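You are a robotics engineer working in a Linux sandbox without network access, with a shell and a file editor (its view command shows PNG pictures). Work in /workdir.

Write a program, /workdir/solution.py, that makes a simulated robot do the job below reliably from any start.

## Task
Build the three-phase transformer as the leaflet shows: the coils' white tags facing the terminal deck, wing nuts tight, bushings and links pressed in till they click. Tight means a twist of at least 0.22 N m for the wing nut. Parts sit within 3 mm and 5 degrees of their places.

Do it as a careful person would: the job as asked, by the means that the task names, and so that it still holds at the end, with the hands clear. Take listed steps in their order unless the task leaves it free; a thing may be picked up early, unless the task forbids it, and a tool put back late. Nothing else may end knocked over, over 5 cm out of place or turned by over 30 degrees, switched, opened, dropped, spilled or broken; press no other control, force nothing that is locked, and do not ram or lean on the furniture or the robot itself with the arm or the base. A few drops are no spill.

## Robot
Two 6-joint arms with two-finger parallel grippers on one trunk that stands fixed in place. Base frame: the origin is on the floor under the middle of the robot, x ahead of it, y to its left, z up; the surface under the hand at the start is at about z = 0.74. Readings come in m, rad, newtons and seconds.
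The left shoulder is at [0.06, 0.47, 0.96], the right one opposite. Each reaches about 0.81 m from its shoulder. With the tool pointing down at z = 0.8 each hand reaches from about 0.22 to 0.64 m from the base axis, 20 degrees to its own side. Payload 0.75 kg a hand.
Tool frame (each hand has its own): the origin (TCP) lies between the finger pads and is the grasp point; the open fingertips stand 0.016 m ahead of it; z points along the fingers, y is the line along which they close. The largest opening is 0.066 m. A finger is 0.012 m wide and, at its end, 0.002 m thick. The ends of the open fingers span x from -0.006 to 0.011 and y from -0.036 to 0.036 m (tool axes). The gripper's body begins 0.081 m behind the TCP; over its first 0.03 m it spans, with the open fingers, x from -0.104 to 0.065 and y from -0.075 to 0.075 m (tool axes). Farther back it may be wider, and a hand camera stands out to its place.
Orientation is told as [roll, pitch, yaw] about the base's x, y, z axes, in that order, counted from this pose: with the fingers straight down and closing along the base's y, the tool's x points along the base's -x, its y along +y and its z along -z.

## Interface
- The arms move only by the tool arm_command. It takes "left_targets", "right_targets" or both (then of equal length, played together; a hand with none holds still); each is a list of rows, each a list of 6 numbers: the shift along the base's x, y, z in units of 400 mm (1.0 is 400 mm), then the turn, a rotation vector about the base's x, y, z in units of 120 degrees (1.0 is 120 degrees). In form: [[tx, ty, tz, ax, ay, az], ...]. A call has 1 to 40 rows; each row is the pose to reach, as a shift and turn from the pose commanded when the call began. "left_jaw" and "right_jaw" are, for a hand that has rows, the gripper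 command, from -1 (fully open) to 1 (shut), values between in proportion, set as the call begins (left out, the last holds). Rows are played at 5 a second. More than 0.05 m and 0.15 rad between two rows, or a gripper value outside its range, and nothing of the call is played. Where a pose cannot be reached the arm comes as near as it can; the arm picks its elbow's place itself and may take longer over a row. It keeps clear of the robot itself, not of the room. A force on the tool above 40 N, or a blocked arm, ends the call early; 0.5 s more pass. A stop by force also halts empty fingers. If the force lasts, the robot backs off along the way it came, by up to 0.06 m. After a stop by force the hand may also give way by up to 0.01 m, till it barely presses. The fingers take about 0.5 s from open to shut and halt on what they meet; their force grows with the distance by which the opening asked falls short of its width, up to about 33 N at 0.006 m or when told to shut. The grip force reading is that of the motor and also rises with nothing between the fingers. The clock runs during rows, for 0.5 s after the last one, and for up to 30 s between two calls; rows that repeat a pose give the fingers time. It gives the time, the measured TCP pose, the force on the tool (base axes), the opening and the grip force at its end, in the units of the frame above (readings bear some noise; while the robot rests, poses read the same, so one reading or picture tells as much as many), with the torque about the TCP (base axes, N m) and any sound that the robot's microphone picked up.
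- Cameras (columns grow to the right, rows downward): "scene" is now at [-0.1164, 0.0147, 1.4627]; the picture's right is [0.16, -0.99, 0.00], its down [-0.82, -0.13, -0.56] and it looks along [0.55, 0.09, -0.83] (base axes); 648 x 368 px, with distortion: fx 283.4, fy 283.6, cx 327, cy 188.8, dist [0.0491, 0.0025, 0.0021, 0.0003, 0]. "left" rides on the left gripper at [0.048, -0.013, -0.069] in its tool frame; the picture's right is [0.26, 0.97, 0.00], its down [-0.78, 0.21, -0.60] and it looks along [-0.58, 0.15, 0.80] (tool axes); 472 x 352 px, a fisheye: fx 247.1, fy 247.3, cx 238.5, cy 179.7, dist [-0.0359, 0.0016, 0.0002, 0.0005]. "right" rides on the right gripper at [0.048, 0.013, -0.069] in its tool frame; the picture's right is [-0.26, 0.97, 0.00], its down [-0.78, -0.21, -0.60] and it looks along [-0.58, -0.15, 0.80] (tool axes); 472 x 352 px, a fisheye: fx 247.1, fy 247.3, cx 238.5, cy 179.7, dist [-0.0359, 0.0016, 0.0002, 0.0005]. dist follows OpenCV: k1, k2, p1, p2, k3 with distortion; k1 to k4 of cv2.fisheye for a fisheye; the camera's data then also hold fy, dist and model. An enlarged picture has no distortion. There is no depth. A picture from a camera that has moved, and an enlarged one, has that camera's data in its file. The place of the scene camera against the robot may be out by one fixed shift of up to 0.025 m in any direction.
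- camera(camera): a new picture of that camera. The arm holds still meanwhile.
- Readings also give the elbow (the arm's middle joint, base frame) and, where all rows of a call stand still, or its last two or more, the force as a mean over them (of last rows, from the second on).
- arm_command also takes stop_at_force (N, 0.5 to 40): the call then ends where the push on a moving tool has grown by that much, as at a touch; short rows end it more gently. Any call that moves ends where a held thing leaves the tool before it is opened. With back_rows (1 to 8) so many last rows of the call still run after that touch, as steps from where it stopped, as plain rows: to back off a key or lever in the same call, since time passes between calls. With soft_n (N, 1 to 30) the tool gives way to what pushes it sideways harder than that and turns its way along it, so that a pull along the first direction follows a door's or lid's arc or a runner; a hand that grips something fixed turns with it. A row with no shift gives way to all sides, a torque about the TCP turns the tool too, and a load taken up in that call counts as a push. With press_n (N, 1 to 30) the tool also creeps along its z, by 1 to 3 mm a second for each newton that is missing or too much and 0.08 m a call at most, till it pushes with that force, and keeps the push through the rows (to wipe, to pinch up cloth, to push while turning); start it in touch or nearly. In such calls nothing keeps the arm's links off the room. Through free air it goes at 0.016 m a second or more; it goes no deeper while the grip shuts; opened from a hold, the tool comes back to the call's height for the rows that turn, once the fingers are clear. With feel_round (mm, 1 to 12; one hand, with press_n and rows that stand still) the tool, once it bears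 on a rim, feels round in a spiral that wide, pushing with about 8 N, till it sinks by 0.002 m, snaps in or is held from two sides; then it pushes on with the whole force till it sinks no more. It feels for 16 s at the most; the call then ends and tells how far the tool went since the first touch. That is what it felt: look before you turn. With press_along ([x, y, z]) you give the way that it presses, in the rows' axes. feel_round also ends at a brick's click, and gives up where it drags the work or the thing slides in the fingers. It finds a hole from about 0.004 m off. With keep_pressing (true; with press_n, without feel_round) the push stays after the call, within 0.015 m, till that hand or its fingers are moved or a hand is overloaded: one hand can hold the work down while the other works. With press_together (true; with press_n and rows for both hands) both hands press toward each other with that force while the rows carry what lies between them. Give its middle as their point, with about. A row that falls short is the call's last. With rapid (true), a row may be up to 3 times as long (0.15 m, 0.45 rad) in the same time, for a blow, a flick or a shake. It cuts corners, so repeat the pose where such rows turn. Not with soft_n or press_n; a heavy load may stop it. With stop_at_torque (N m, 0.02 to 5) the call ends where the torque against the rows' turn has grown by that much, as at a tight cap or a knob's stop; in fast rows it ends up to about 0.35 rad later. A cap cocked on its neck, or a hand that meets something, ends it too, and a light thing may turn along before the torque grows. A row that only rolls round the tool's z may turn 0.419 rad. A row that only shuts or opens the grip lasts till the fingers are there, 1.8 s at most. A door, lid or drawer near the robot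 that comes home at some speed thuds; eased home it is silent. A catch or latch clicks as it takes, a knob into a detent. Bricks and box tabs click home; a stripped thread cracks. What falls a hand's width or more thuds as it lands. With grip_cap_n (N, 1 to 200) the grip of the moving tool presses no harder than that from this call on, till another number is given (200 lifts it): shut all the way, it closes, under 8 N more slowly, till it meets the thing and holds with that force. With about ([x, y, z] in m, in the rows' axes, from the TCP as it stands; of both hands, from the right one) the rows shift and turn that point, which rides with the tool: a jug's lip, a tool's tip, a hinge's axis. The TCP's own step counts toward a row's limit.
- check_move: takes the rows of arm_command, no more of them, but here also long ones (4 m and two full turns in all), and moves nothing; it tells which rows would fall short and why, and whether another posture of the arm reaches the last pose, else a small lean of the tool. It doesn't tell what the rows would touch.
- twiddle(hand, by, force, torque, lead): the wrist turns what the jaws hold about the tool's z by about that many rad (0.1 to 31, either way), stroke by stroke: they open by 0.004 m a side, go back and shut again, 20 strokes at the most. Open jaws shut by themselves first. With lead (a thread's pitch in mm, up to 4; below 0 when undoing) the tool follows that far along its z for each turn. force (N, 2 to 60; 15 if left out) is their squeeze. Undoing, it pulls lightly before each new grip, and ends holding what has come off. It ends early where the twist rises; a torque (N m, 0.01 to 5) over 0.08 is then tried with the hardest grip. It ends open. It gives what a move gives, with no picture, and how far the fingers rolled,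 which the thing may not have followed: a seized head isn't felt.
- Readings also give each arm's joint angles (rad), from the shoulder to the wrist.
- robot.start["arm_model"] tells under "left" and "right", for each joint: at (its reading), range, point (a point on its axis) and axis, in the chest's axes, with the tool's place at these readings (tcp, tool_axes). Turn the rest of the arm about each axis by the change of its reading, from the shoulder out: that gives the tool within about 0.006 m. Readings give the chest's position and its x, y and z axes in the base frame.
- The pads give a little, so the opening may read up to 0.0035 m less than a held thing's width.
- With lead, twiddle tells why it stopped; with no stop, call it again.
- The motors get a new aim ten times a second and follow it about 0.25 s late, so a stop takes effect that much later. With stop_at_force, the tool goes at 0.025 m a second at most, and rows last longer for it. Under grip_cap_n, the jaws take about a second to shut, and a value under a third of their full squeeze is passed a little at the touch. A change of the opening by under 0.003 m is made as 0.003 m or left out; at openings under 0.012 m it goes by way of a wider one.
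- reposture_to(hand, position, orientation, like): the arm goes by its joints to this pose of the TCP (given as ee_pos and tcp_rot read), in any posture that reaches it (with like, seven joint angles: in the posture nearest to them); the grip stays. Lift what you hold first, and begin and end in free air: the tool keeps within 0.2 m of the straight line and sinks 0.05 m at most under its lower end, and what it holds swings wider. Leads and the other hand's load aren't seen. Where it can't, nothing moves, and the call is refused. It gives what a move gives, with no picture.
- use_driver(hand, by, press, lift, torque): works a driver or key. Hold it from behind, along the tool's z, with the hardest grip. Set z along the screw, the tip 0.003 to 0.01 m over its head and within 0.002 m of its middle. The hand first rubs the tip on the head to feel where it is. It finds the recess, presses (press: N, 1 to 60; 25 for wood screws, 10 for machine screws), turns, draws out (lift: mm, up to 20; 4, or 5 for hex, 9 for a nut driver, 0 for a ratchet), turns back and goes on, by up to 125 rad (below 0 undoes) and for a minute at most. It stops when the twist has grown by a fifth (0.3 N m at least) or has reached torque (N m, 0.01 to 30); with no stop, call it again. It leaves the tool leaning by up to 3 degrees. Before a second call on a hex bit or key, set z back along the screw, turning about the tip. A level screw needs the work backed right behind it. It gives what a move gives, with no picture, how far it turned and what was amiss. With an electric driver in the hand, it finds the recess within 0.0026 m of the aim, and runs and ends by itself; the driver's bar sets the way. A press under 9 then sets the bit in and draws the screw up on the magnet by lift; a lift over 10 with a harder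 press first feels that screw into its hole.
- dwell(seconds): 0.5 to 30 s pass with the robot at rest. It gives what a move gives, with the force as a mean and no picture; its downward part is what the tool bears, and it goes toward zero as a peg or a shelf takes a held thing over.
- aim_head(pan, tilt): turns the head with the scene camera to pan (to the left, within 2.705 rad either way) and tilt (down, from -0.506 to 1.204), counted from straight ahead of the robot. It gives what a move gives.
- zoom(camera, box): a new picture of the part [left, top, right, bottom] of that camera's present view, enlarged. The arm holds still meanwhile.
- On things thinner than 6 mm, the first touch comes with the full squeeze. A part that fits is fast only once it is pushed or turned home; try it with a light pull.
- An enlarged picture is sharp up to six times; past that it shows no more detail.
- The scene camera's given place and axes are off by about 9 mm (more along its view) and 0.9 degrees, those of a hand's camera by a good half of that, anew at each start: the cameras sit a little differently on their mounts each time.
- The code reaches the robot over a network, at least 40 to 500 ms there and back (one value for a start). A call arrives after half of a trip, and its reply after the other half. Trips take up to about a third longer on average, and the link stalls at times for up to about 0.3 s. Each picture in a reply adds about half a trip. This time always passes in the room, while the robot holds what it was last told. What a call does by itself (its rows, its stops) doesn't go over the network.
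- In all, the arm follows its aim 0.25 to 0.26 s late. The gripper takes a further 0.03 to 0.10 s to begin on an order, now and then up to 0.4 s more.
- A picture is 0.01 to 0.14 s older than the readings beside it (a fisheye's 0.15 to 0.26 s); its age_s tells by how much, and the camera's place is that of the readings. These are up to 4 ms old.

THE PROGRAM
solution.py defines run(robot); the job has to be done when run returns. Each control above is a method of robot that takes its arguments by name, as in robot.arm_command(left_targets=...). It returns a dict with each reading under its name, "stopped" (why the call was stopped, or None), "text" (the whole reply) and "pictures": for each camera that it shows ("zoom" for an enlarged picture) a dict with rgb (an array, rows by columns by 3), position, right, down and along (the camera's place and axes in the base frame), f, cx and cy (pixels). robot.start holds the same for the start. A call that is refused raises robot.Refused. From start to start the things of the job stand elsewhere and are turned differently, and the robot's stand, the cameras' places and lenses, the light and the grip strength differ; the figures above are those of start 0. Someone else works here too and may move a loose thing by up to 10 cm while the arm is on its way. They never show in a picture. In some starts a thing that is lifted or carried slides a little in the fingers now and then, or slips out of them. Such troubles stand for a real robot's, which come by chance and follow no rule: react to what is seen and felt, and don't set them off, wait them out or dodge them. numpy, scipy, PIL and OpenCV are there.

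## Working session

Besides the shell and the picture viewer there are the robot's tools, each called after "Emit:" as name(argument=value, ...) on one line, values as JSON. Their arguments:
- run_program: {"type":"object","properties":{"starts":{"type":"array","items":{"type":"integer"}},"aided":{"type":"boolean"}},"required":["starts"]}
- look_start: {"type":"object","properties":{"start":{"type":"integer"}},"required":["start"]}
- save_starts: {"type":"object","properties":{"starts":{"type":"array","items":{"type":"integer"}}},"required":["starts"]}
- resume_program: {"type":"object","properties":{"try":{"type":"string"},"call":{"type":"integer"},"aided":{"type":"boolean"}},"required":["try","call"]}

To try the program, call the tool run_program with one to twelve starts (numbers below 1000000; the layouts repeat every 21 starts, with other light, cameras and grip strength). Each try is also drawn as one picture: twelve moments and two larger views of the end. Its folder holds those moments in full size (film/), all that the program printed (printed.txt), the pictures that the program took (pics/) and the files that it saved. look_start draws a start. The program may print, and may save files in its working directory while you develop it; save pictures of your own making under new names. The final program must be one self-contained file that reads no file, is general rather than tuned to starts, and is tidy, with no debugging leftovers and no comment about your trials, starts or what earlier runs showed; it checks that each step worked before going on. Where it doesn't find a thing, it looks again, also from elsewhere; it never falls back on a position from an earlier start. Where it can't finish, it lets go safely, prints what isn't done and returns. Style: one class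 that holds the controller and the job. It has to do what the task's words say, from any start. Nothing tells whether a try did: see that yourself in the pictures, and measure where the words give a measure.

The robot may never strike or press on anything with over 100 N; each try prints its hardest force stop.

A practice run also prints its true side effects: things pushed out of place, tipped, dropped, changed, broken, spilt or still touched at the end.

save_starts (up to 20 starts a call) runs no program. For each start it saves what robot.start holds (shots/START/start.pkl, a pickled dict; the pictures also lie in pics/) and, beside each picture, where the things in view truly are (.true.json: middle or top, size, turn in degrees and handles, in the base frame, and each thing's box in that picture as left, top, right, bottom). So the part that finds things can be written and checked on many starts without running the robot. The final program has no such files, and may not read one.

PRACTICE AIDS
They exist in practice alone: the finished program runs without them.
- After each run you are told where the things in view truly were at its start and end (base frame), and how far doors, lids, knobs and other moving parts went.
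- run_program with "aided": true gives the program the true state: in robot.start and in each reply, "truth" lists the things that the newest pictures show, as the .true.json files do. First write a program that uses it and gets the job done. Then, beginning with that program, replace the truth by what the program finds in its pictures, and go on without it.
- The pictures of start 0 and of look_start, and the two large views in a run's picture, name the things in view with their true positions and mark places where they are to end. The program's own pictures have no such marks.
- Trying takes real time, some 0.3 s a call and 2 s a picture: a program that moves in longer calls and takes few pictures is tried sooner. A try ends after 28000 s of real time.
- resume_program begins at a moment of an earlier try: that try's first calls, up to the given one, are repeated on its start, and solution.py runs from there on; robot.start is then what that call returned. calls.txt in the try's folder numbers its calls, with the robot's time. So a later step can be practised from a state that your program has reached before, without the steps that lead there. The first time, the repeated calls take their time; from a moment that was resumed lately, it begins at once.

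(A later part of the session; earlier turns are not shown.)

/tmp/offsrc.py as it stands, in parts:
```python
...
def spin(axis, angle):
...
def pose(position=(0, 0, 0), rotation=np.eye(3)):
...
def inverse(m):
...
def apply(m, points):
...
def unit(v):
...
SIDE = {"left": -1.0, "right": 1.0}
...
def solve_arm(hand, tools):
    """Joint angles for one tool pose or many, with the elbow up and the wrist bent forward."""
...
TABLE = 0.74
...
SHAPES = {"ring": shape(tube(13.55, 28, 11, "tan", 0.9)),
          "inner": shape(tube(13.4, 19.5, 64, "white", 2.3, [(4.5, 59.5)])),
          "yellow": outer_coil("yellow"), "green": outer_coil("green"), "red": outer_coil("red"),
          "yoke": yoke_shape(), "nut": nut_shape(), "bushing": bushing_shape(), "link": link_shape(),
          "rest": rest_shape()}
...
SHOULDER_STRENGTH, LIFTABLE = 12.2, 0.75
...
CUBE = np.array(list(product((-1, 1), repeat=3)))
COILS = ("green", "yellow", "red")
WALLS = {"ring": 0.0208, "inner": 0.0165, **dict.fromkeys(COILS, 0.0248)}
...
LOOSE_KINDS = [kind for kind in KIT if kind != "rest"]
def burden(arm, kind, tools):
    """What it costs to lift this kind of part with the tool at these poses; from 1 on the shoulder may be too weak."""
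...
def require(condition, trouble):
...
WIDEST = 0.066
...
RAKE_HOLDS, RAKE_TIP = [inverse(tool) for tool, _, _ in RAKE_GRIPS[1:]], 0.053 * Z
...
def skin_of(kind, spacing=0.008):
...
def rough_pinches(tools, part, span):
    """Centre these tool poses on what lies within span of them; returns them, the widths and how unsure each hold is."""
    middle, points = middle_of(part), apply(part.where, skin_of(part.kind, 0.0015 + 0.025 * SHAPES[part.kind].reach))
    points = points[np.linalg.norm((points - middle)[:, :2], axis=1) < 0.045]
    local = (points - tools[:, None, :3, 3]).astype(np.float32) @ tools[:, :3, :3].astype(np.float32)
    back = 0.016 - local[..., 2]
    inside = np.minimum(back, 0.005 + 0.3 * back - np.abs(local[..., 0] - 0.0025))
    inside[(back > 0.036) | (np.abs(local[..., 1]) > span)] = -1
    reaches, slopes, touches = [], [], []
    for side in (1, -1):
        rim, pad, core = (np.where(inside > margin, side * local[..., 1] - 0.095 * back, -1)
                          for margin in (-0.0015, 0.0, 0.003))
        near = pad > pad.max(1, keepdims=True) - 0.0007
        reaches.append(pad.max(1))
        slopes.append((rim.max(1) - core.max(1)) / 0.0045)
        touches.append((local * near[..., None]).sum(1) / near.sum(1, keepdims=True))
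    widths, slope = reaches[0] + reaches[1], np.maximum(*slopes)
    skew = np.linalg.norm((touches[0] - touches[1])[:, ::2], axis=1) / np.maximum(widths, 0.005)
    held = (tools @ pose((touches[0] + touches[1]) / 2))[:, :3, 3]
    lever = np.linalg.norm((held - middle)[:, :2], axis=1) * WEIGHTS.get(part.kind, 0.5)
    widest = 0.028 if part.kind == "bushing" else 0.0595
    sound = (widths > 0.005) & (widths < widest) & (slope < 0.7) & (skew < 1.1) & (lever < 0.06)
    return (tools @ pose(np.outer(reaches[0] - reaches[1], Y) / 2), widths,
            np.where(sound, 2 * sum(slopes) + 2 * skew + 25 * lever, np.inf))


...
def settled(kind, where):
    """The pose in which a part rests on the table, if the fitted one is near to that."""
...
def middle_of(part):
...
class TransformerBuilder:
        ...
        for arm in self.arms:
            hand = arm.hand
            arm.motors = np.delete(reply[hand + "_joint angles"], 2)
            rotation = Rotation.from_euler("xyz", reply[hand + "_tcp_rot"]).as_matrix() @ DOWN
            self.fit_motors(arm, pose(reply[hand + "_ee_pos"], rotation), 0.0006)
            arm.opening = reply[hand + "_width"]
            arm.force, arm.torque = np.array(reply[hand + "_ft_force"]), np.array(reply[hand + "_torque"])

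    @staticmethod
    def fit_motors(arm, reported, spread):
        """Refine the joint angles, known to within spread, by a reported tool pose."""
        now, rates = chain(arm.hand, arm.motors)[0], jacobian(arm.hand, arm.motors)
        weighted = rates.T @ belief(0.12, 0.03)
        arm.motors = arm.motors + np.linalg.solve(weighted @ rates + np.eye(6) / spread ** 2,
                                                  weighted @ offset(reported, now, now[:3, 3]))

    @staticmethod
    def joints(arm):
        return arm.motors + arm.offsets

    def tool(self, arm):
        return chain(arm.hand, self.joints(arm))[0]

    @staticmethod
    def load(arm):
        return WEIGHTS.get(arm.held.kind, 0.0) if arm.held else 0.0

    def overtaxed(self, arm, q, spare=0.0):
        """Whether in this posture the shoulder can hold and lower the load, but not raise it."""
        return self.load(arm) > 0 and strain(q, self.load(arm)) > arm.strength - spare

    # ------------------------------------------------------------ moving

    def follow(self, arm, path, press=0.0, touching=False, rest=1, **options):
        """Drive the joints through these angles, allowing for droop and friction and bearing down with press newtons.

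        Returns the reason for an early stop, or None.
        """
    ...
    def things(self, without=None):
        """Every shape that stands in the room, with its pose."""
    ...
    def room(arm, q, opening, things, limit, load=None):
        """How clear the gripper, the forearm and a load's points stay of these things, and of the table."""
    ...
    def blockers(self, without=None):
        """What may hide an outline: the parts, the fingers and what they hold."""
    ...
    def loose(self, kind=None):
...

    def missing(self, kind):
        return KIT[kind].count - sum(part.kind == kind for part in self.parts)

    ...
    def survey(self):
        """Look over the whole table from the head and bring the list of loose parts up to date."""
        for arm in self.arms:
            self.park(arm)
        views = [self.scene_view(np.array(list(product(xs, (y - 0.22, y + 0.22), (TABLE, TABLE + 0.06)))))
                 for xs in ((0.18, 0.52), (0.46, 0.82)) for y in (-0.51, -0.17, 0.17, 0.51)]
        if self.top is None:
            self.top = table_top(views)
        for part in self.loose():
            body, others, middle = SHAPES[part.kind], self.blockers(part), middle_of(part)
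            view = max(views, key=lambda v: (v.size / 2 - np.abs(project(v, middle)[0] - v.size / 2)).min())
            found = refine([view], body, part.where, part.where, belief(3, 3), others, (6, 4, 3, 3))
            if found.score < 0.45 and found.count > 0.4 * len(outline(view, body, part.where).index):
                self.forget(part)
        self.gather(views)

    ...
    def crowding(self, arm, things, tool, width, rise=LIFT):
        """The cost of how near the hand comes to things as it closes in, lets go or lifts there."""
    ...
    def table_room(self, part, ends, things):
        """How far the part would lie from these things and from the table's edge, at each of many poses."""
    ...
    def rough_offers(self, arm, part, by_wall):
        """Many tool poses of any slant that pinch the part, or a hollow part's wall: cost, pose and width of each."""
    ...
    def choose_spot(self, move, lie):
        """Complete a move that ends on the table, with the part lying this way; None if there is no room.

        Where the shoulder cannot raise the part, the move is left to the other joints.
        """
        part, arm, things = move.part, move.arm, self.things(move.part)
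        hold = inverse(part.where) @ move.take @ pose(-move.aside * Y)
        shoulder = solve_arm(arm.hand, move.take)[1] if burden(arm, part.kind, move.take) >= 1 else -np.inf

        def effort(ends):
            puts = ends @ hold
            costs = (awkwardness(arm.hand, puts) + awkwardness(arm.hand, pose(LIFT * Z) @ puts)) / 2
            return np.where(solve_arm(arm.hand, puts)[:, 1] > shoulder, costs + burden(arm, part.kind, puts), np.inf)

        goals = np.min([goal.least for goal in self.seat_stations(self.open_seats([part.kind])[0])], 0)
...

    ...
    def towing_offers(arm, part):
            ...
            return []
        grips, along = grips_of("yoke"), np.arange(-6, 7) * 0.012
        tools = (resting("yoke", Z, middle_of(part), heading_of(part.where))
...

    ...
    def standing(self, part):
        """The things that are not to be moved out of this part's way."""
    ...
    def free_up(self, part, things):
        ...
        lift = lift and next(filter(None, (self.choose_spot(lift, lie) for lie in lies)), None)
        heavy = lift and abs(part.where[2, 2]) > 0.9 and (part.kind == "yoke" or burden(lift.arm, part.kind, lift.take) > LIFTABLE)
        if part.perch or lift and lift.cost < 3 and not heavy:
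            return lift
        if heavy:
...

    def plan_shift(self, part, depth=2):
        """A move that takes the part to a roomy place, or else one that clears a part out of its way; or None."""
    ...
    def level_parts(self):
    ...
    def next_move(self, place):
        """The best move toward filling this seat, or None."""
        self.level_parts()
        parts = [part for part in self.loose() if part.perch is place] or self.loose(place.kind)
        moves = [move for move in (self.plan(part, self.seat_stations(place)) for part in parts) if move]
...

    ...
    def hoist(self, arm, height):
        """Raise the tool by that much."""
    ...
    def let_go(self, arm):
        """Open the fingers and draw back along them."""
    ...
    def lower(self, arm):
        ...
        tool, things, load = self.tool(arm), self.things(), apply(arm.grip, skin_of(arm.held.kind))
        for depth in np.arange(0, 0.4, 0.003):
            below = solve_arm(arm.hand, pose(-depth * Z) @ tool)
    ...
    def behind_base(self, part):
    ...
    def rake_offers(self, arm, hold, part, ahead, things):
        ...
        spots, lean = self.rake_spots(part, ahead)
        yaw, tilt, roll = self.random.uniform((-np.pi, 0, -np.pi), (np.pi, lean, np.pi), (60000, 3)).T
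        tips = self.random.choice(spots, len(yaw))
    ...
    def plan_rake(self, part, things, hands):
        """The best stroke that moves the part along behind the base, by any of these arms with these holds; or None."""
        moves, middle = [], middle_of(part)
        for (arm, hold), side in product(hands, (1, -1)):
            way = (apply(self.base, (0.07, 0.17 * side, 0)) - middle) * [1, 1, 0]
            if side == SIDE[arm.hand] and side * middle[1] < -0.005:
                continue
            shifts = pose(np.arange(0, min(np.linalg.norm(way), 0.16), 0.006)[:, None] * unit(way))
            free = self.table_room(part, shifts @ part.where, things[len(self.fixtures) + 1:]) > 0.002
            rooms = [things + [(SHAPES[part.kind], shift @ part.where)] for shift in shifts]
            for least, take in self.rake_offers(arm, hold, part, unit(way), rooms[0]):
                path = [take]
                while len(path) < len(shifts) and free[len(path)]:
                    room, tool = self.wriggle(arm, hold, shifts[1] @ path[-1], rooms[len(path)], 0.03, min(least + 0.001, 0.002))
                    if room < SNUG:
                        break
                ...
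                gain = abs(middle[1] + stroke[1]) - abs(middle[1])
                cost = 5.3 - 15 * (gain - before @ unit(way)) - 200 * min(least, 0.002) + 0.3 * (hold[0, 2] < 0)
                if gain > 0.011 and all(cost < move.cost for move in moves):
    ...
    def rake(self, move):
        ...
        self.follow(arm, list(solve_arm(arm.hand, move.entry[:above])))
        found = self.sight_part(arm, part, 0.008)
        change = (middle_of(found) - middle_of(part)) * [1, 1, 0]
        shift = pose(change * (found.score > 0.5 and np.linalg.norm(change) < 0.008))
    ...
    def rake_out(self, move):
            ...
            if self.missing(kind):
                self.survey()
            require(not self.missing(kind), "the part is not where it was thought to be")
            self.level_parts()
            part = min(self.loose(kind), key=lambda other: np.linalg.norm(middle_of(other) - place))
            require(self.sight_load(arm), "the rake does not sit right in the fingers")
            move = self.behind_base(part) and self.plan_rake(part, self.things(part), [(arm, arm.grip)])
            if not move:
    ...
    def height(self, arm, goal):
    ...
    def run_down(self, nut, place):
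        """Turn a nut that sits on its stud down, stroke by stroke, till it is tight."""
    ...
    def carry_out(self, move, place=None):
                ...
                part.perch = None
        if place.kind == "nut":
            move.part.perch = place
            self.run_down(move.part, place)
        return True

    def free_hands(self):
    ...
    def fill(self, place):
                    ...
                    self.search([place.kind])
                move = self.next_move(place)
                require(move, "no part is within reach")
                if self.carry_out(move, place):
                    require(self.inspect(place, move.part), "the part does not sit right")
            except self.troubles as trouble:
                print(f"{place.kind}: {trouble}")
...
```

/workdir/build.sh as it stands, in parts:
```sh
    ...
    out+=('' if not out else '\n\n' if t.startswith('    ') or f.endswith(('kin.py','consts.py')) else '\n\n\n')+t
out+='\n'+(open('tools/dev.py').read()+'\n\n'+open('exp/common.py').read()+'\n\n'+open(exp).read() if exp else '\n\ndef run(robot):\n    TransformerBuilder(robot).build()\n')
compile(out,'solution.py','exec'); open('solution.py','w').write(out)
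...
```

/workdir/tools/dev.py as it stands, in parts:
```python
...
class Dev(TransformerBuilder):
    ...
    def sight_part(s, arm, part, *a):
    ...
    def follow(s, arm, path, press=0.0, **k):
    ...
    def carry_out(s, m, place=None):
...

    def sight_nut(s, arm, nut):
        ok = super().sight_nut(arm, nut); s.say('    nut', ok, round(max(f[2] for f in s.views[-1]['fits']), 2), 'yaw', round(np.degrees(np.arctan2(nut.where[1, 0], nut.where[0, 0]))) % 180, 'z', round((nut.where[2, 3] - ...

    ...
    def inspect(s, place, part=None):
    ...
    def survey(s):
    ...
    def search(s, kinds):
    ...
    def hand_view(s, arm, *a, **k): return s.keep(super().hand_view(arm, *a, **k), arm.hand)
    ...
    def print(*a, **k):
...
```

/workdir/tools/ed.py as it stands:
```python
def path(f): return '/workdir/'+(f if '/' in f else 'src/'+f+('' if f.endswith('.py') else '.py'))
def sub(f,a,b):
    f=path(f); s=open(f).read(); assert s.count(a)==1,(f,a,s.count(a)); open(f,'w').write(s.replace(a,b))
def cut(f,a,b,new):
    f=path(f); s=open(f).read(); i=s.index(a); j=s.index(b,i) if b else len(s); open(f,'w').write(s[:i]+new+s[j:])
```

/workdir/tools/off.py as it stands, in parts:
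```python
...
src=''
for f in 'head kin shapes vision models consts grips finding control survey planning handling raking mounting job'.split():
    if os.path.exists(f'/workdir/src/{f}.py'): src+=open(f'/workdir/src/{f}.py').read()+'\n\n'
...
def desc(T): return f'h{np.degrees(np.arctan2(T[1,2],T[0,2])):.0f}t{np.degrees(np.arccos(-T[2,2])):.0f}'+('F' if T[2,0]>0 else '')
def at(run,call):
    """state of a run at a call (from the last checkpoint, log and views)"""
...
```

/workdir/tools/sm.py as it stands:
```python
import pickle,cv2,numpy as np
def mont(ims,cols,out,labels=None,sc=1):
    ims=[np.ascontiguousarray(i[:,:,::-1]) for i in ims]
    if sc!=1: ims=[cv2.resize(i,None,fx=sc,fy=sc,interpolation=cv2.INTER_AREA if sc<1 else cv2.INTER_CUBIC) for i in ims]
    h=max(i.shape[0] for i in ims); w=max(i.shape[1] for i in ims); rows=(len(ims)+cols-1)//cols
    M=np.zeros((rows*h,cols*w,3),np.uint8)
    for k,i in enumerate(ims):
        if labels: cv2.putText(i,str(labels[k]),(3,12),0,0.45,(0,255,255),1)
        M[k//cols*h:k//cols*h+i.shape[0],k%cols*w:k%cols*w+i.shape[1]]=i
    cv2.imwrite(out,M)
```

View /workdir/v/t0.png

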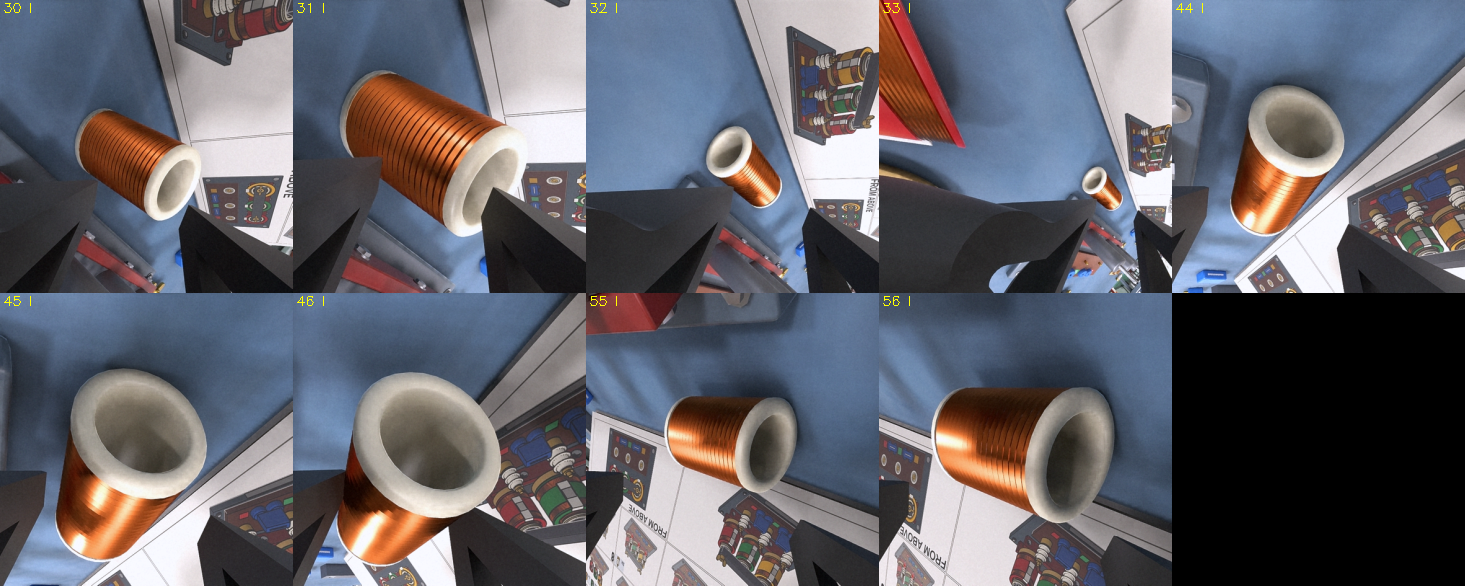

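```bash
cd /workdir/tools && cat > t_.py <<'E'
from off import *
for run,call in (('036_start40',91),('036_start40',146),('036_start40',356),('035_start19',None)):
    if call is None: continue
    s=at(run,call) if call!=356 else at(run,331)
    if call==356:
        V=pickle.load(open(f'../runs/{run}/views.pkl','rb'))[130]; s.parts=[SimpleNamespace(kind=p['kind'],where=p['where'],perch=None,seat=None) for p in V['parts']]
    p=[p for p in s.loose('inner') if s.behind_base(p)][0]; p.where=settled('inner',p.where); th=s.standing(p); print(call,apply(inverse(s.base),middle_of(p))*1000,p.where[:3,2])
    itself=[(SHAPES[p.kind],p.where)]
    for by_wall in (False,True):
        arm=s.arms[0]; o=s.rough_offers(arm,p,by_wall); out=[]
        for (cost,tool,width),aside in product(o[:400],(0,0.006,-0.006,0.012,-0.012)):
            tool=tool@pose(aside*Y); span=width+2*abs(aside)
            if span>0.0595 or by_wall and width>0.021: continue
            touch=-min(s.room(arm,solve_arm(arm.hand,tool),min(span+0.008,WIDEST),itself,0.001))
            if touch<0.0035:
                c=s.crowding(arm,th,tool,span)
                if c<np.inf: out.append((round(cost+c+500*max(touch,0)+60*abs(aside),1),round(cost,1),round(c,1),round(touch*1000,1),round(width*1000),aside,desc(tool),round(float(burden(arm,'inner',tool)),1)))
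        print(by_wall,len(o),len(out)); [print('  ',*x) for x in sorted(out)[:5]]
E
timeout 560 python t_.py 2>&1 | cut -c1-220
```

```text
91 [74.226 54.516 32.   ] [-0. -0.  1.]
False 3102 0
True 3652 0
146 [71.666 88.338 19.5  ] [-0.107  0.994 -0.   ]
False 752 28
   4.0 2.3 1.7 -1.0 39 0 h-61t47 1.4
   4.0 2.6 1.4 -1.0 35 0 h-64t51F 1.3
   4.4 2.3 1.7 -1.0 39 0.006 h-61t47 1.5
   4.4 2.6 1.4 -1.0 35 -0.006 h-64t51F 1.4
   4.5 3.3 1.2 -1.0 50 0 h-58t58 1.2
True 3437 0
356 [104.76   55.452  19.5  ] [-0.283  0.959 -0.   ]
False 0 0
True 0 0
```

```bash
cd /workdir && sed -n 128,140p runs/036_start32/say.txt | cut -c1-170; grep -n "nut\|TROUBLE" runs/036_start32/say.txt | grep "MOVE\|TROUBLE" | cut -c1-150; echo; grep -n "MOVE nut\|TROUBLE\|robot:\|INSPECT nut" runs/036_start40/say.txt | tail -42 | cut -c1-150
```

```text
[201 v75 501s]   RAKE nut 5.4 [620.  74. 748.] h-44t35F h-117t25F [14. 89. -0.]
[202 v75 520s]        rake [51. 19. 41.] err [1.8 0.9 2. ] [-1.  6.  4.] F [ 4. -3. -0.] w 22.9
[203 v75 522s]        rake [51. 19. 20.] err [-0.8  0.9  6.6] [  8.  -1. -17.] F [-16.  11.   6.] w 22.9
[204 v76 522s]    part nut 0.00/0 [-0.9 -0.8  0. ] [-0.  -0.  -2.4]
[205 v76 524s]        rake [51. 19. 20.] err [1.1 0.1 6.7] [  4.  -9. -14.] F [-17.  15.  18.] w 22.9
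[207 v78 524s]      glide True err [0.4 0.1 6.5] [  5.  -9. -14.] F [-17.  15.  18.] w 22.9
[208 v78 526s]    robot: arm_command ['stopped in row 3 (left hand): the force on the tool passed its limit at 42 N (the readings are from after the stop); the commanded 
[208 v78 526s]        rake [51. 19. 20.] err [1.2 0.3 7.3] [  6. -14. -20.] F [-6.  5.  7.] w 22.9
[208 v78 526s]      glide False err [ 0.9 -0.1  7.5] [  6. -14. -20.] F [-6.  5.  7.] w 22.9
[209 v78 528s]        rake [51. 19. 20.] err [ 1.5 -0.2  7.3] [ -2. -11. -10.] F [-9.  8. 13.] w 22.9
[211 v80 528s]      glide True err [ 0.5 -0.2  7.3] [-3. -8. -8.] F [-9.  8. 13.] w 22.9
[212 v80 530s]        rake [51. 19. 13.] err [11.5  1.4 19.9] [-30. -23.  37.] F [ 6. -2.  8.] w 22.9
[213 v80 532s]        rake [62. 21. 78.] err [-11.8   0.7 -28. ] [ 30.  34. -12.] F [ 2. -1. -3.] w 22.9
2:[58 v25 129s] MOVE nut left slide rake 4.4 [623.  45. 748.] h-50t38F [ 14. 125.  -0.] w24
402:[543 v179 1242s] MOVE nut left seat d0 L0 2.5 [616. 232. 751.] h-34t25 h-30t25 [571.  96. 873.] w36 a0 M9.7/12.2
404:[546 v180 1250s] TROUBLE look round nut
405:[547 v181 1250s] TROUBLE nut: the part is not where it was thought to be
410:[566 v192 1300s] MOVE nut right seat d0 L0 3.2 [ 393. -256.  748.] h1t15F h30t75 [571.  96. 873.] w36 a0 M6.5/12.2
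503:[775 v214 1688s] TROUBLE nut: no part is within reach
505:[783 v222 1688s] TROUBLE nut: no part is within reach
507:[791 v230 1688s] TROUBLE nut: no part is within reach
509:[799 v238 1688s] TROUBLE nut: no part is within reach
698:[1022 v298 2219s] TROUBLE Not done: nut

220:[380 v138 851s] TROUBLE inner: no part is within reach
345:[572 v190 1241s] MOVE nut right seat d0 L0 2.7 [ 560. -263.  748.] h71t35 h14t55F [575.  33. 873.] w36 a0 M8.8/12.2
464:[831 v216 1656s]    robot: arm_command ['stopped in row 3 (left hand): the held thing left the tool; the commanded pose is now the measured one'] 
482:[869 v220 1702s] TROUBLE nut: the nut is not on its stud
485:[880 v228 1713s] MOVE nut right relay 5.5 [ 590. -198.  748.] h14t35 h30t35 [350. 115. 748.] w36 a0 M9.3/12.2
498:[896 v233 1746s] MOVE nut left seat d0 L0 2.6 [359. 121. 748.] h-150t35F h-1t55 [575.  33. 873.] w36 a0 M8.8/12.2
513:[915 v238 1788s]    robot: arm_command ['stopped in row 3 (left hand): the held thing left the tool; the commanded pose is now the measured one'] 
514:[915 v238 1788s] TROUBLE nut: the part slipped out of the fingers
517:[927 v247 1799s] INSPECT nut False 0.94 [ 0.2 -0.  -0.4] [ 0.2  0.3 93.7] []
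518:[927 v247 1799s] MOVE nut left seat d0 L0 2.7 [575.  33. 884.] h3t45 h-61t45 [575.  33. 873.] w36 a0 M10.6/12.2
525:[936 v250 1825s]    robot: arm_command ['stopped in row 22 (left hand): the held thing left the tool; the commanded pose is now the measured one']
526:[936 v250 1825s] TROUBLE nut: the part slipped out of the fingers
529:[948 v259 1834s] INSPECT nut False 0.9 [ 0.2 -0.  -0.4] [  0.4   0.2 100.2] []
530:[948 v259 1834s] MOVE nut left seat d0 L0 2.8 [575.  33. 884.] h10t65 h-91t65 [575.  33. 873.] w36 a0 M10.6/12.2
537:[958 v262 1858s]    robot: arm_command ['stopped in row 8 (left hand): the force on the tool passed its limit at 50 N (the readings are from after
551:[986 v265 1899s] TROUBLE nut: the nut is not on its stud
554:[998 v274 1912s] INSPECT nut False 0.91 [ 0.2 -0.  -0.4] [ 0.2  0.5 87.8] []
556:[998 v274 1912s] MOVE nut left seat d0 L0 3.2 [575.  33. 884.] h-3t65F h-61t65F [ 573. -103.  873.] w36 a0 M10.1/12.2
563:[1008 v277 1938s]    robot: arm_command ['stopped in row 16 (left hand): the force on the tool passed its limit at 44 N (the readings are from aft
564:[1008 v277 1938s] TROUBLE nut: the part slipped out of the fingers
567:[1021 v286 1951s] INSPECT nut False 0.16 [0. 0. 0.] [0. 0. 0.] []
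569:[1024 v287 1966s] MOVE nut right rough 1.0 [ 440. -419.  748.] h-96t8 h174t8 [332.  27. 748.] w31 a12 M7.2/12.2
571:[1027 v288 1979s] MOVE nut right rough 1.9 [ 449. -419.  748.] h-95t43 h-20t43 [351.  17. 748.] w35 a12 M7.9/12.2
575:[1032 v290 1995s] MOVE nut right rough 2.1 [ 455. -427.  748.] h-139t18 h86t18 [353.  48. 748.] w30 a-12 M7.6/12.2
577:[1035 v291 2010s] TROUBLE look round nut
578:[1036 v292 2010s] TROUBLE nut: the part is not where it was thought to be
581:[1048 v301 2020s] INSPECT nut False 0.16 [0. 0. 0.] [0. 0. 0.] []
583:[1055 v303 2053s] MOVE nut right rough 1.1 [ 440. -419.  748.] h-88t19F h32t19F [371.  38. 748.] w31 a-12 M7.3/12.2
585:[1059 v304 2096s] TROUBLE look round nut
586:[1060 v305 2096s] MOVE nut right seat d0 L0 5.4 [ 431. -416.  751.] h-1t15 h29t15 [ 573. -103.  873.] w36 a0 M6.1/12.2
588:[1063 v306 2104s] TROUBLE look round nut
589:[1064 v307 2104s] TROUBLE nut: no part is within reach
592:[1075 v315 2141s] MOVE nut right rough 1.2 [ 440. -419.  748.] h65t18F h65t18F [353.  12. 748.] w31 a12 M6.8/12.2
594:[1078 v316 2178s] TROUBLE look round nut
595:[1079 v317 2178s] TROUBLE nut: the part is not where it was thought to be
598:[1091 v326 2187s] INSPECT nut False 0.15 [0. 0. 0.] [0. 0. 0.] []
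618:[1135 v338 2310s]    robot: arm_command ['heard: snap'] 
653:[1173 v346 2371s]    robot: arm_command ['heard: snap'] 
678:[1202 v352 2425s]    robot: arm_command ['heard: snap'] 
716:[1246 v363 2497s]    robot: arm_command ['heard: snap'] 
759:[1298 v374 2589s]    robot: arm_command ['heard: snap'] 
772:[1313 v383 2604s] TROUBLE Not done: inner, nut, nut
```

```bash
cd /workdir && cat src/mounting.py
```

```text
    # ------------------------------------------------------------ putting parts on the base

    def sight_seat(self, arm, place):
        """The base's pose as the hand's camera sees it round this seat."""
        middle = apply(self.base @ place.where, (0, 0, place.mouth / 2 - 0.015))
        view = self.hand_view(arm, middle + 0.38 * np.linalg.norm(middle - (self.tool(arm) @ arm.lens)[:3, 3]) * CUBE)
        found = refine([view], BASE, self.base, self.base, belief(1.5, 0.5), self.blockers(BASE), (12, 9, 6, 4, 3, 3))
        return found.where if found.score > 0.4 and found.support > 25 else self.base

    def height(self, arm, goal):
        return self.tool(arm)[2, 3] - goal[2, 3]

    def clicked(self, heard):
        """Whether, after so many sounds, something has snapped home and not popped out again."""
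        since = "".join(self.sounds[heard:]).split("pop")[-1]
        return "snap" in since or "click" in since

    def press(self, arm, goal, forces, floor=-1.0):
        """Bear down over the goal with these forces in turn; True once the part snaps or sinks below the floor."""
        aim, heard = goal.copy(), len(self.sounds)
        for force in forces:
            aim[:2, 3] += np.clip(0.5 * (goal - self.tool(arm))[:2, 3], -0.0006, 0.0006)
            aim[2, 3] = self.tool(arm)[2, 3]
            stopped = self.follow(arm, [solve_arm(arm.hand, aim)], press=force, touching=True, rest=2)
            home = self.height(arm, goal) < floor or self.clicked(heard)
            if home or stopped:
                break
        for share in (0.5, 0.01):
            self.follow(arm, [self.joints(arm)], press=share * force, touching=True, rest=0)
        return home or self.height(arm, goal) < floor or self.clicked(heard)

    def thread(self, move, place, depth, tried=0):
        """Get the held part that deep into the mouth of its seat; returns the tool's pose with the part fully home."""
        arm, way = move.arm, move.release.where
        put = pose(-move.release.gap * Z) @ move.put
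        goal = self.tool_for(arm, self.base @ way, put, place.copies)
        if self.height(arm, goal) < place.mouth and np.linalg.norm((goal - self.tool(arm))[:2, 3]) < 0.012:
            return goal
        heavy = self.overtaxed(arm, solve_arm(arm.hand, pose(place.rise * Z) @ goal), 0.3)
        inward = unit((SHOULDER[arm.hand] - goal[:3, 3]) * [1, 1, 0]) * heavy
        hover = pose((place.rise + HOVER) * Z + 0.007 * inward) @ goal
        require(self.travel(arm, solve_arm(arm.hand, hover)), "no way to the seat")
        if heavy or place.rise > place.mouth:
            require(self.sight_load(arm), "the part does not sit right in the fingers")
            goal = self.tool_for(arm, self.base @ way, put, place.copies)
        for attempt in range(tried, tried + 9):
            self.glide(arm, pose((place.mouth + 0.007) * Z + 0.002 * inward) @ goal, 0.006)
            require(self.sight_load(arm), "the part does not sit right in the fingers")
            goal = self.tool_for(arm, self.sight_seat(arm, place) @ way, put, place.copies)
            spread = (0.0014 if place.kind == "link" else 0.0007) * np.sqrt(max(attempt - 1, 0))
            aside = pose(spin(2, 2.4 * attempt) @ X * spread * (1, 0.7, 0))
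            for _ in range(3):
                require(self.glide(arm, pose((place.mouth + 0.003) * Z) @ aside @ goal, 0.005), "the seat is out of reach")
                if np.linalg.norm((aside @ goal - self.tool(arm))[:2, 3]) < 0.0009:
                    break
            self.glide(arm, pose((place.mouth - depth - 0.002) * Z) @ aside @ goal, 0.003, touching=True)
            floor = place.mouth - depth
            if self.height(arm, goal) < floor or self.press(arm, aside @ goal, (3, 6), floor):
                return goal
        raise RuntimeError("the part does not go in")

    def slip_on(self, move, place):
        """Lower a ring, a coil or the yoke onto the limbs as far as the hand can go, and let it go."""
        arm, gap = move.arm, move.release.gap
        goal = self.thread(move, place, min(0.005, place.mouth - gap - 0.002))
        self.glide(arm, pose((gap + 0.001) * Z) @ goal, 0.005, touching=True)
        floor = min(gap + 0.005, place.mouth - 0.003)
        require(self.height(arm, goal) < floor or self.press(arm, goal, (3, 6), floor)
                or self.height(arm, goal) < place.mouth - 0.01, "the part does not slide down")
        self.let_go(arm)

    def press_in(self, move, place):
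        """Press a bushing or a link home till it clicks, and let it go; a link that does not click is drawn out again."""
        arm, heard = move.arm, len(self.sounds)
        for tried, most in enumerate((25, 28, 31) if place.kind == "link" else (28,)):
            if tried:
                self.hoist(arm, place.rise + HOVER)
            goal = self.thread(move, place, 0.003, tried)
            if not self.clicked(heard):
                self.press(arm, goal, np.arange(4, most + 1, 3))
            place.fast = self.clicked(heard)
            if place.fast:
                break
        require(place.fast or place.kind == "bushing", "the part does not click")
        self.let_go(arm)

    # ------------------------------------------------------------ wing nuts

    def swing(self, arm, tool, pivot, angle):
        """Tool poses that turn this one about the upright through the pivot by the angle, or as far as the arm can."""
        tools, things = [tool], self.things()
        while (len(tools) - 1) * 0.07 < abs(angle):
            ahead = nudged(tools[-1], np.r_[0, 0, 0, 0, 0, np.sign(angle) * 0.07], pivot)
            step = np.abs(solve_arm(arm.hand, ahead) - solve_arm(arm.hand, tools[-1])).max()
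            if (awkwardness(arm.hand, np.array([ahead, pose(0.025 * Z) @ ahead])).max() > 1.2 or step > 0.4
                    or self.room(arm, solve_arm(arm.hand, ahead), 0.046, things, 0.002)[0] < 0):
                break
            tools.append(ahead)
        return tools

    def start_nut(self, move, place):
        """Set a wing nut on its stud and give it a first turn."""
        arm, pivot = move.arm, (self.base @ place.where)[:3, 3]
        move.put = self.swing(arm, pose(0.005 * Z) @ move.put, pivot, 0.7)[-1]
        goal = self.thread(move, place, 0.002)
        start = pose((self.height(arm, goal) - 0.002) * Z) @ goal
        self.follow(arm, list(solve_arm(arm.hand, np.array(self.swing(arm, start, pivot, -1.6)))), touching=True)
        self.let_go(arm)

    def best_stroke(self, nut, pivot):
        """The arm, headings and tool poses of the longest clockwise stroke of the fingers round a nut."""
        things, offers = self.things(nut), []
        for arm, tilt, rise, flip in product(self.arms, np.radians(np.arange(30, 60, 5)), (0, 0.4), (0, np.pi)):
            radial = np.arctan2(*(pivot - SHOULDER[arm.hand])[1::-1])
            turns = np.radians(np.arange(78, -79, -6))
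            tools = (pose(pivot + 0.015 * Z, aimed(radial + turns, np.minimum(tilt + rise * np.abs(turns), 1.25))
                          @ spin(2, flip)) @ pose((-0.0025, 0, -0.004)))
            q = solve_arm(arm.hand, tools)
            costs = awkwardness(arm.hand, tools, 0.06)
            good = np.isfinite(costs) & (q[:, 2] - ELBOW_SET > 0.38)
            for i in np.nonzero(good)[0]:
                good[i] = self.room(arm, q[i], 0.048, things, 0.002)[0] > 0
            joined = good[1:] & good[:-1] & (np.abs(np.diff(q, axis=0)).max(1) < 0.6)
            run = max(np.split(np.arange(len(turns)), np.nonzero(~joined)[0] + 1), key=len)
            if len(run) > 3:
                offers.append((min(len(run), 22) - 3 * costs[run].mean() - 8 * rise - 2 * tilt - flip, arm,
                               radial + turns[run], tools[run]))
        require(offers, "the nut is out of reach")
        return max(offers, key=lambda offer: offer[0])[1:]

    def sight_nut(self, arm, nut):
        """Find the turn and the height of a nut on its stud; True if the hand's camera shows it."""
        view, others = self.hand_view(arm, middle_of(nut) + 0.022 * CUBE), self.blockers(nut)
        starts = [nut.where @ pose(rotation=spin(2, yaw)) for yaw in np.arange(8) * np.pi / 8]
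        found = max((fit_part([view], "nut", start, start, belief((1, 1, 2), (1, 1, 20)), others, (24, 16, 10, 6, 4, 3))
                     for start in starts), key=lambda fit: fit.score)
        if found.score > 0.4:
            nut.where = found.where
        return found.score > 0.4

    def twist(self, arm, pivot):
        """The twist with which the hand turns what it grips clockwise about the upright through the pivot."""
        return (arm.torque + np.cross(self.tool(arm)[:3, 3] - pivot, arm.force))[2]

    def stroke(self, arm, tools, pivot, low):
        """Grip the nut and turn it through these tool poses, in short steps if it is low; True if it resists as tight."""
        self.set_jaws(arm, 0.0)
        ahead, stopped = list(solve_arm(arm.hand, tools[1:])), None
        while ahead and not stopped and self.twist(arm, pivot) < TIGHT:
            count = 1 if self.twist(arm, pivot) > 0.17 else 2 if low else 7
            stopped, ahead = self.follow(arm, ahead[:count], touching=True), ahead[count:]
        tight = self.twist(arm, pivot) > TIGHT - 0.03 and abs(self.height(arm, tools[0])) < 0.004
        self.set_jaws(arm, 0.048)
        return tight

    def run_down(self, nut, place):
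        """Turn a nut that sits on its stud down, stroke by stroke, till it is tight."""
        pivot = (self.base @ place.where)[:3, 3]
        arm, headings, sweep = self.best_stroke(nut, pivot)
        self.make_room(arm)
        self.set_jaws(arm, 0.048)
        over = pose(0.025 * Z) @ sweep[len(sweep) // 2]
        require(self.travel(arm, solve_arm(arm.hand, over)) and self.glide(arm, pose(-0.017 * Z) @ over, 0.008),
                "no way to the nut")
        turned, lost, tight = 0.0, 0, False
        while turned < 24 * np.pi:
            lost = 0 if self.sight_nut(arm, nut) else lost + 1
            require(lost < 3, "the nut is not on its stud")
            height = np.clip(nut.where[2, 3] - pivot[2], 0, 0.006)
            place.fast = tight and height < 0.0025
            if place.fast:
                break
            tools = pose((0.6 * height + 0.0005) * Z) @ sweep
            wings = wrap(2 * (heading_of(nut.where) - headings)) / 2
            first = np.argmin((wings[:-3] > -1.25) & (wings[:-3] < -0.35))
            at = np.argmin(np.linalg.norm(tools - self.tool(arm), axis=(1, 2)))
            back = tools[np.linspace(at, first, abs(at - first) + 1).round().astype(int)]
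            self.follow(arm, list(solve_arm(arm.hand, pose(0.006 * Z) @ back)), rest=0)
            tight = self.settle(arm, tools[first], 0.002) and self.stroke(arm, tools[first:], pivot, height < 0.0025)
            turned += max(headings[first] - headings[-1], 1.0)
        self.glide(arm, pose(0.025 * Z) @ self.tool(arm), 0.008)
        require(place.fast, "the nut does not come tight")
```

```bash
cd /workdir && sed -n 345,484p runs/036_start40/say.txt | grep -v "glide\|shut\|push" | cut -c1-150 | tail -40; cd tools; python vw.py 036_start40 212-221 5 0.62
```

```text
[655 v202 1393s]     nut True 0.9 yaw 10 z 3.6 []
[663 v202 1408s]     stroke 96 tight False twists [0.11 0.02 0.12] calls 5 dz -1.1
[664 v203 1408s]     nut True 0.56 yaw 87 z 3.3 []
[673 v203 1425s]     stroke 96 tight False twists [-0.03  0.04  0.1   0.14] calls 5 dz 2.3
[674 v204 1425s]     nut True 0.66 yaw 109 z 2.9 []
[681 v204 1440s]     stroke 96 tight False twists [-0.01  0.03  0.1 ] calls 5 dz 1.0
[682 v205 1440s]     nut True 0.9 yaw 12 z 2.8 []
[691 v205 1456s]     stroke 96 tight False twists [-0.01  0.05  0.1   0.11] calls 5 dz 0.7
[692 v206 1456s]     nut True 0.53 yaw 87 z 2.3 []
[704 v206 1474s]     stroke 96 tight False twists [-0.02 -0.08  0.11  0.07  0.04  0.1   0.13] calls 10 dz 0.4
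[705 v207 1474s]     nut True 0.87 yaw 165 z 2.3 []
[717 v207 1492s]     stroke 90 tight False twists [-0.05  0.08  0.1   0.04 -0.    0.07  0.11  0.12] calls 10 dz -0.5
[718 v208 1492s]     nut True 0.85 yaw 77 z 1.8 []
[730 v208 1510s]     stroke 96 tight False twists [-0.03  0.04  0.08  0.02  0.01  0.11  0.07] calls 10 dz -1.5
[731 v209 1510s]     nut True 0.84 yaw 112 z 1.7 []
[743 v209 1530s]     stroke 96 tight False twists [-0.11 -0.    0.04  0.09  0.07  0.1   0.12] calls 10 dz 1.4
[744 v210 1530s]     nut True 0.87 yaw 74 z 1.5 []
[756 v210 1549s]     stroke 96 tight False twists [-0.09  0.08  0.05 -0.01  0.02  0.12  0.13  0.14] calls 10 dz -0.5
[757 v211 1549s]     nut True 0.69 yaw 109 z 1.1 []
[769 v211 1568s]     stroke 96 tight False twists [-0.03  0.07  0.04  0.02  0.08  0.03  0.09] calls 10 dz -1.3
[770 v212 1568s]     nut True 0.89 yaw 12 z 0.8 []
[782 v212 1586s]     stroke 96 tight False twists [-0.05  0.11  0.03 -0.02  0.06  0.14  0.13  0.12] calls 10 dz -0.5
[783 v213 1586s]     nut True 0.75 yaw 95 z 0.5 []
[795 v213 1604s]     stroke 96 tight False twists [-0.07  0.1   0.05  0.07  0.03  0.06  0.13  0.16] calls 10 dz 0.8
[796 v214 1604s]     nut True 0.88 yaw 177 z 0.2 []
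[809 v214 1624s]     stroke 96 tight False twists [-0.06  0.13  0.07  0.06  0.02  0.11  0.12  0.14] calls 10 dz -0.5
[810 v215 1624s]     nut True 0.82 yaw 81 z 0.1 []
[823 v215 1644s]     stroke 96 tight False twists [-0.09  0.08  0.1   0.02 -0.04  0.07  0.05  0.12  0.11] calls 10 dz 3.1
[824 v216 1644s]     nut True 0.63 yaw 113 z -0.4 []
[831 v216 1656s]    robot: arm_command ['stopped in row 3 (left hand): the held thing left the tool; the commanded pose is now the measured one'] stop
[832 v216 1657s]     stroke 96 tight False twists [ 0.04  0.16 -0.02 -0.08] calls 5 dz 1.0
[833 v217 1657s]     nut True 0.83 yaw 136 z -0.2 []
[845 v217 1672s]     stroke 60 tight False twists [-0.06  0.02  0.04  0.21  0.23] calls 8 dz 1.5
[846 v218 1672s]     nut False 0.29 yaw 136 z -0.2 []
[857 v218 1687s]     stroke 60 tight False twists [-0.05  0.01  0.03  0.15  0.3   0.2   0.22] calls 8 dz -0.9
[858 v219 1687s]     nut False 0.32 yaw 136 z -0.2 []
[868 v219 1702s]     stroke 60 tight False twists [-0.02  0.02  0.06  0.11  0.26  0.2   0.13] calls 8 dz -0.6
[869 v220 1702s]     nut False 0.31 yaw 136 z -0.2 []
[869 v220 1702s] TROUBLE nut: the nut is not on its stud
[880 v228 1713s] SURVEY missing []
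```

View /workdir/v/t0.png

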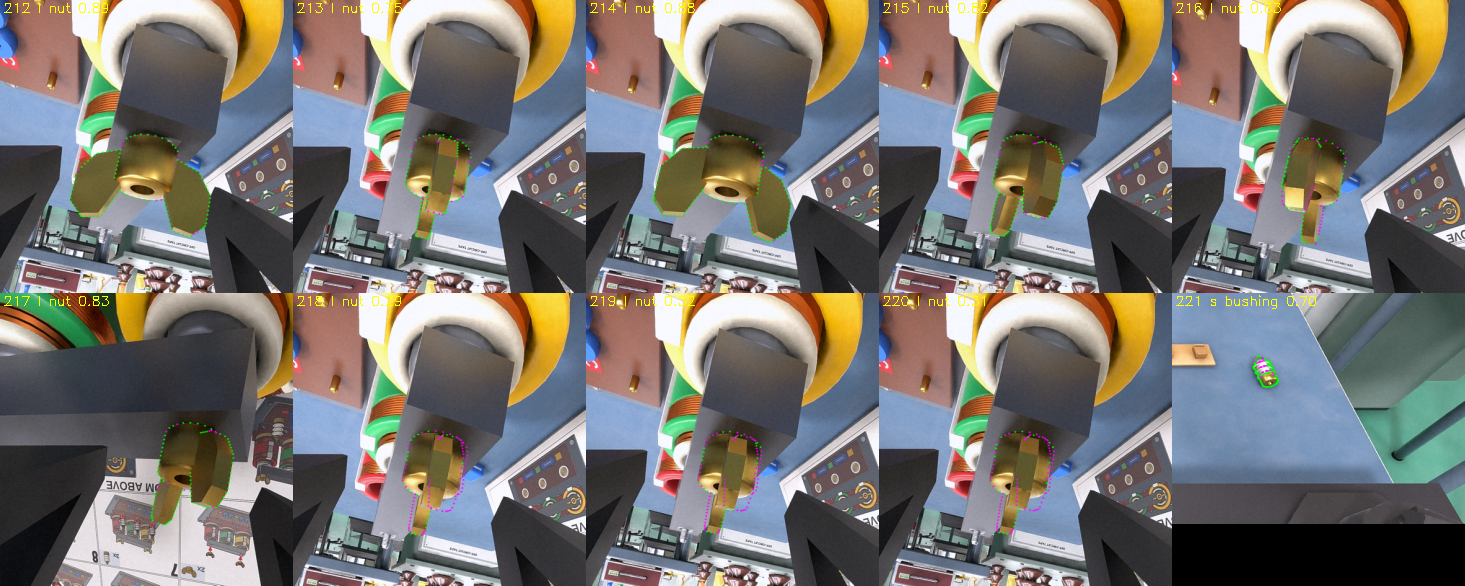

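```bash
cd /workdir && rm -rf src_ctx14 && cp -r src src_ctx14 && cd tools && cat > e_.py <<'E'
from ed import *
sub('grips','''    widest = 0.028 if part.kind == "bushing" else 0.0595
''','''    widest = min(0.028 if part.kind == "bushing" else 0.0595, 1.5 * span)
''')
cut('planning','''    @staticmethod
    def towing_offers''','''        grips, along''','''    def towing_offers(self, arm, part):
        """Tool poses that grip a coil in any way, or the yoke anywhere along its length: cost, pose and width of each."""
        if part.kind != "yoke" or abs(part.where[2, 2]) < 0.9:
            return self.rough_offers(arm, part, False) if part.kind in COILS + ("inner",) else []
''')
sub('planning','''        heavy = lift and abs(part.where[2, 2]) > 0.9 and (part.kind == "yoke" or burden(lift.arm, part.kind, lift.take) > LIFTABLE)
''','''        heavy = lift and (abs(part.where[2, 2]) > 0.9 if part.kind == "yoke"
                          else burden(lift.arm, part.kind, lift.take) > LIFTABLE)
''')
sub('planning','''            return np.where(solve_arm(arm.hand, puts)[:, 1] > shoulder, costs + burden(arm, part.kind, puts), np.inf)
''','''            costs += burden(arm, part.kind, puts) + 10 * np.abs(ends - part.where)[:, 1, 3] * np.isfinite(shoulder)
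            return np.where(solve_arm(arm.hand, puts)[:, 1] > shoulder, costs, np.inf)
''')
sub('planning','''Where the shoulder cannot raise the part, the move is left to the other joints.''','''Where the shoulder cannot raise the part, the move is kept short and left to the other joints.''')
cut('handling','''        for depth in np.arange(0, 0.4, 0.003):''',None,'''        path = []
        for depth in np.arange(0, 0.4, 0.004):
            path.append(solve_arm(arm.hand, pose(-depth * Z) @ tool))
            if min(self.room(arm, path[-1], arm.opening, things, 0.001, load)) < -0.002:
                break
        self.follow(arm, path, touching=True)
        self.let_go(arm)
''')
cut('mounting','    def sight_nut','        found = max(','''    def sight_nut(self, arm, nut, pivot):
        """Find the turn and the height of a nut on the stud through the pivot; True if the hand's camera shows it."""
        view, others = self.hand_view(arm, middle_of(nut) + 0.022 * CUBE), self.blockers(nut)
        starts = [pose((*place[:2], nut.where[2, 3]), spin(2, yaw))
                  for place, yaw in product((pivot, nut.where[:3, 3]), np.arange(8) * np.pi / 8)]
''')
sub('mounting','self.sight_nut(arm, nut)','self.sight_nut(arm, nut, pivot)')
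sub('tools/dev.py','def sight_nut(s, arm, nut):\n        ok = super().sight_nut(arm, nut)','def sight_nut(s, arm, nut, pivot):\n        ok = super().sight_nut(arm, nut, pivot)')
sub('job','''        self.survey()
        perched = [part for part in self.loose() if part.perch is place]
        if place and (perched or self.missing(place.kind)):
            self.inspect(place, *perched)
        self.search(LOOSE_KINDS)
''','''        if place and (self.perched(place) or self.missing(place.kind)):
            self.inspect(place, *self.perched(place))
        self.survey()
        self.search(LOOSE_KINDS)
''')
sub('job','''                move = self.next_move(place)
                require(move, "no part is within reach")
                if self.carry_out(move, place):
                    require(self.inspect(place, move.part), "the part does not sit right")
''','''                if place.kind == "nut" and any(map(self.threaded, self.perched(place))):
                    self.run_down(*self.perched(place), place)
                else:
                    move = self.next_move(place)
                    require(move, "no part is within reach")
                    if not self.carry_out(move, place):
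                        continue
                require(self.inspect(place, *self.perched(place)), "the part does not sit right")
''')
sub('job','''        if place.kind == "nut":
            move.part.perch = place
            self.run_down(move.part, place)
''','''        part.perch = place
        if place.kind == "nut":
            self.run_down(part, place)
''')
sub('planning','parts = [part for part in self.loose() if part.perch is place] or','parts = self.perched(place) or')
sub('survey','''    def missing(self''','''    def perched(self, place):
        return [part for part in self.loose() if part.perch is place]

    def missing(self''')
sub('survey','''        for part in self.loose():
            body, others, middle''','''        for part in self.perched(None):
            body, others, middle''')
cut('raking','    @staticmethod\n    def rake_spots','        yaw, tilt, roll','''    @staticmethod
    def rake_spots(part, ahead):
        """Groups of places for the rake's tip from which it takes the part along, each with its cost.

        The tip goes into a bore, deep enough not to topple the part; else beyond the part, or less well into a notch of it.
        """
        middle, points = middle_of(part), apply(part.where, skin_of(part.kind, 0.002))
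        hooked, top = part.kind in WALLS and abs(part.where[2, 2]) > 0.9, points[:, 2].max()
        middle[2] = max(top - (0.024 if not hooked else 0.033 if part.kind == "inner" else 0.014), TABLE + 0.005)
        if hooked:
            return [(middle[None], 0.0)]
        spots = middle + np.array([aside * np.cross(Z, ahead) - beyond * ahead
                                   for aside, beyond in product(np.arange(-2, 3) * 0.003, np.arange(-3, 34) * 0.002)])
        now, later = (np.linalg.norm((at[:, None] - points)[..., :2], axis=-1).min(1) for at in (spots, spots + 0.012 * ahead))
        useful, squarely = (now > 0.004) & (later < 0.002), np.abs((spots - middle) @ np.cross(Z, ahead)) < 0.004
        beyond = (middle - spots) @ ahead > 0.012
        groups = [(spots[useful & beyond & squarely], 0.0), (spots[useful & ~beyond], 1.0)]
        return [group for group in groups if len(group[0])]

    def rake_offers(self, arm, hold, spots, lean, things):
        """Some tool poses that have the rake's tip on one of the spots, leaning so far at most: room and pose of each."""
''')
cut('raking','        moves, middle = [], middle_of(part)','                path = [take]','''        moves, middle = [], middle_of(part)
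        lean = 0.05 if part.kind == "inner" and abs(part.where[2, 2]) > 0.9 else 1.0
        for (arm, hold), side in product(hands, (1, -1)):
            if side == SIDE[arm.hand] and side * middle[1] < -0.005:
                continue
            ahead = side * self.base[:3, 1]
            length = np.clip(0.17 + (self.base[:3, 3] - middle) @ ahead, 0.02, 0.16)
            shifts = pose(np.arange(0, length, 0.006)[:, None] * ahead)
            free = self.table_room(part, shifts @ part.where, things[len(self.fixtures) + 1:]) > 0.002
            rooms = [things + [(SHAPES[part.kind], shift @ part.where)] for shift in shifts]
            for extra, least, take in [(extra, *offer) for spots, extra in self.rake_spots(part, ahead)
                                       for offer in self.rake_offers(arm, hold, spots, lean, rooms[0])]:
''')
sub('raking','''cost = 5.3 - 15 * (gain - before @ unit(way)) - 200''','''cost = 5.3 + extra - 15 * (gain - before @ ahead) - 200''')
sub('raking','''        found = self.sight_part(arm, part, 0.008)
''','''        if self.height(arm, move.entry[above - 1]) > 0.005:
            return self.hoist(arm, 0.03)
        found = self.sight_part(arm, part, 0.008)
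''')
E
python e_.py && cat > t_.py <<'E'
from off import *
s=at('036_start40',146); p=[p for p in s.loose('inner') if s.behind_base(p)][0]; s.level_parts(); t=time.time()
m=s.plan_shift(p); print('tow?',m.part.kind,m.cost,m.stroke,getattr(m,'way',None),desc(m.take),m.width,round(time.time()-t),flush=True)
for call in (58,105,133,160,185):
    s=at('036_start32',call); p=[p for p in s.loose('nut') if s.behind_base(p)][0]; t=time.time(); arm=s.arms[0]
    m=s.plan_rake(p,s.things(p),[(arm,arm.grip)] if arm.held else list(product(s.arms,RAKE_HOLDS)))
    B=inverse(s.base); print(call,(apply(B,middle_of(p))*1000).round(),m and (round(m.cost,1),m.arm.hand,(apply(B@m.take@m.hold,RAKE_TIP)*1000).round(),(m.stroke*1000).round(),desc(m.take),desc(m.take@m.hold)),round(time.time()-t),flush=True)
E
timeout 560 python t_.py 2>&1 | cut -c1-220
```

```text
tow? inner 5.933501657992319 [0.   0.14 0.  ] tow h-62t48 0.038434997 117
58 [51. 17.  8.] (np.float64(4.8), 'left', array([54., -7.,  5.]), array([ -1., 126.,   0.]), 'h-56t44F', 'h-119t49') 99
105 [49. 19.  8.] None 16
133 [49. 42.  8.] (np.float64(5.2), 'left', array([52., 14.,  5.]), array([-1., 96.,  0.]), 'h-53t38F', 'h-108t43F') 26
160 [51. 45.  8.] (np.float64(5.1), 'left', array([54., 19.,  5.]), array([-1., 96.,  0.]), 'h-52t36F', 'h-116t36F') 23
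185 [48. 46.  8.] (np.float64(5.1), 'left', array([51., 24.,  5.]), array([-1., 96.,  0.]), 'h-46t33F', 'h-113t35F') 12
```

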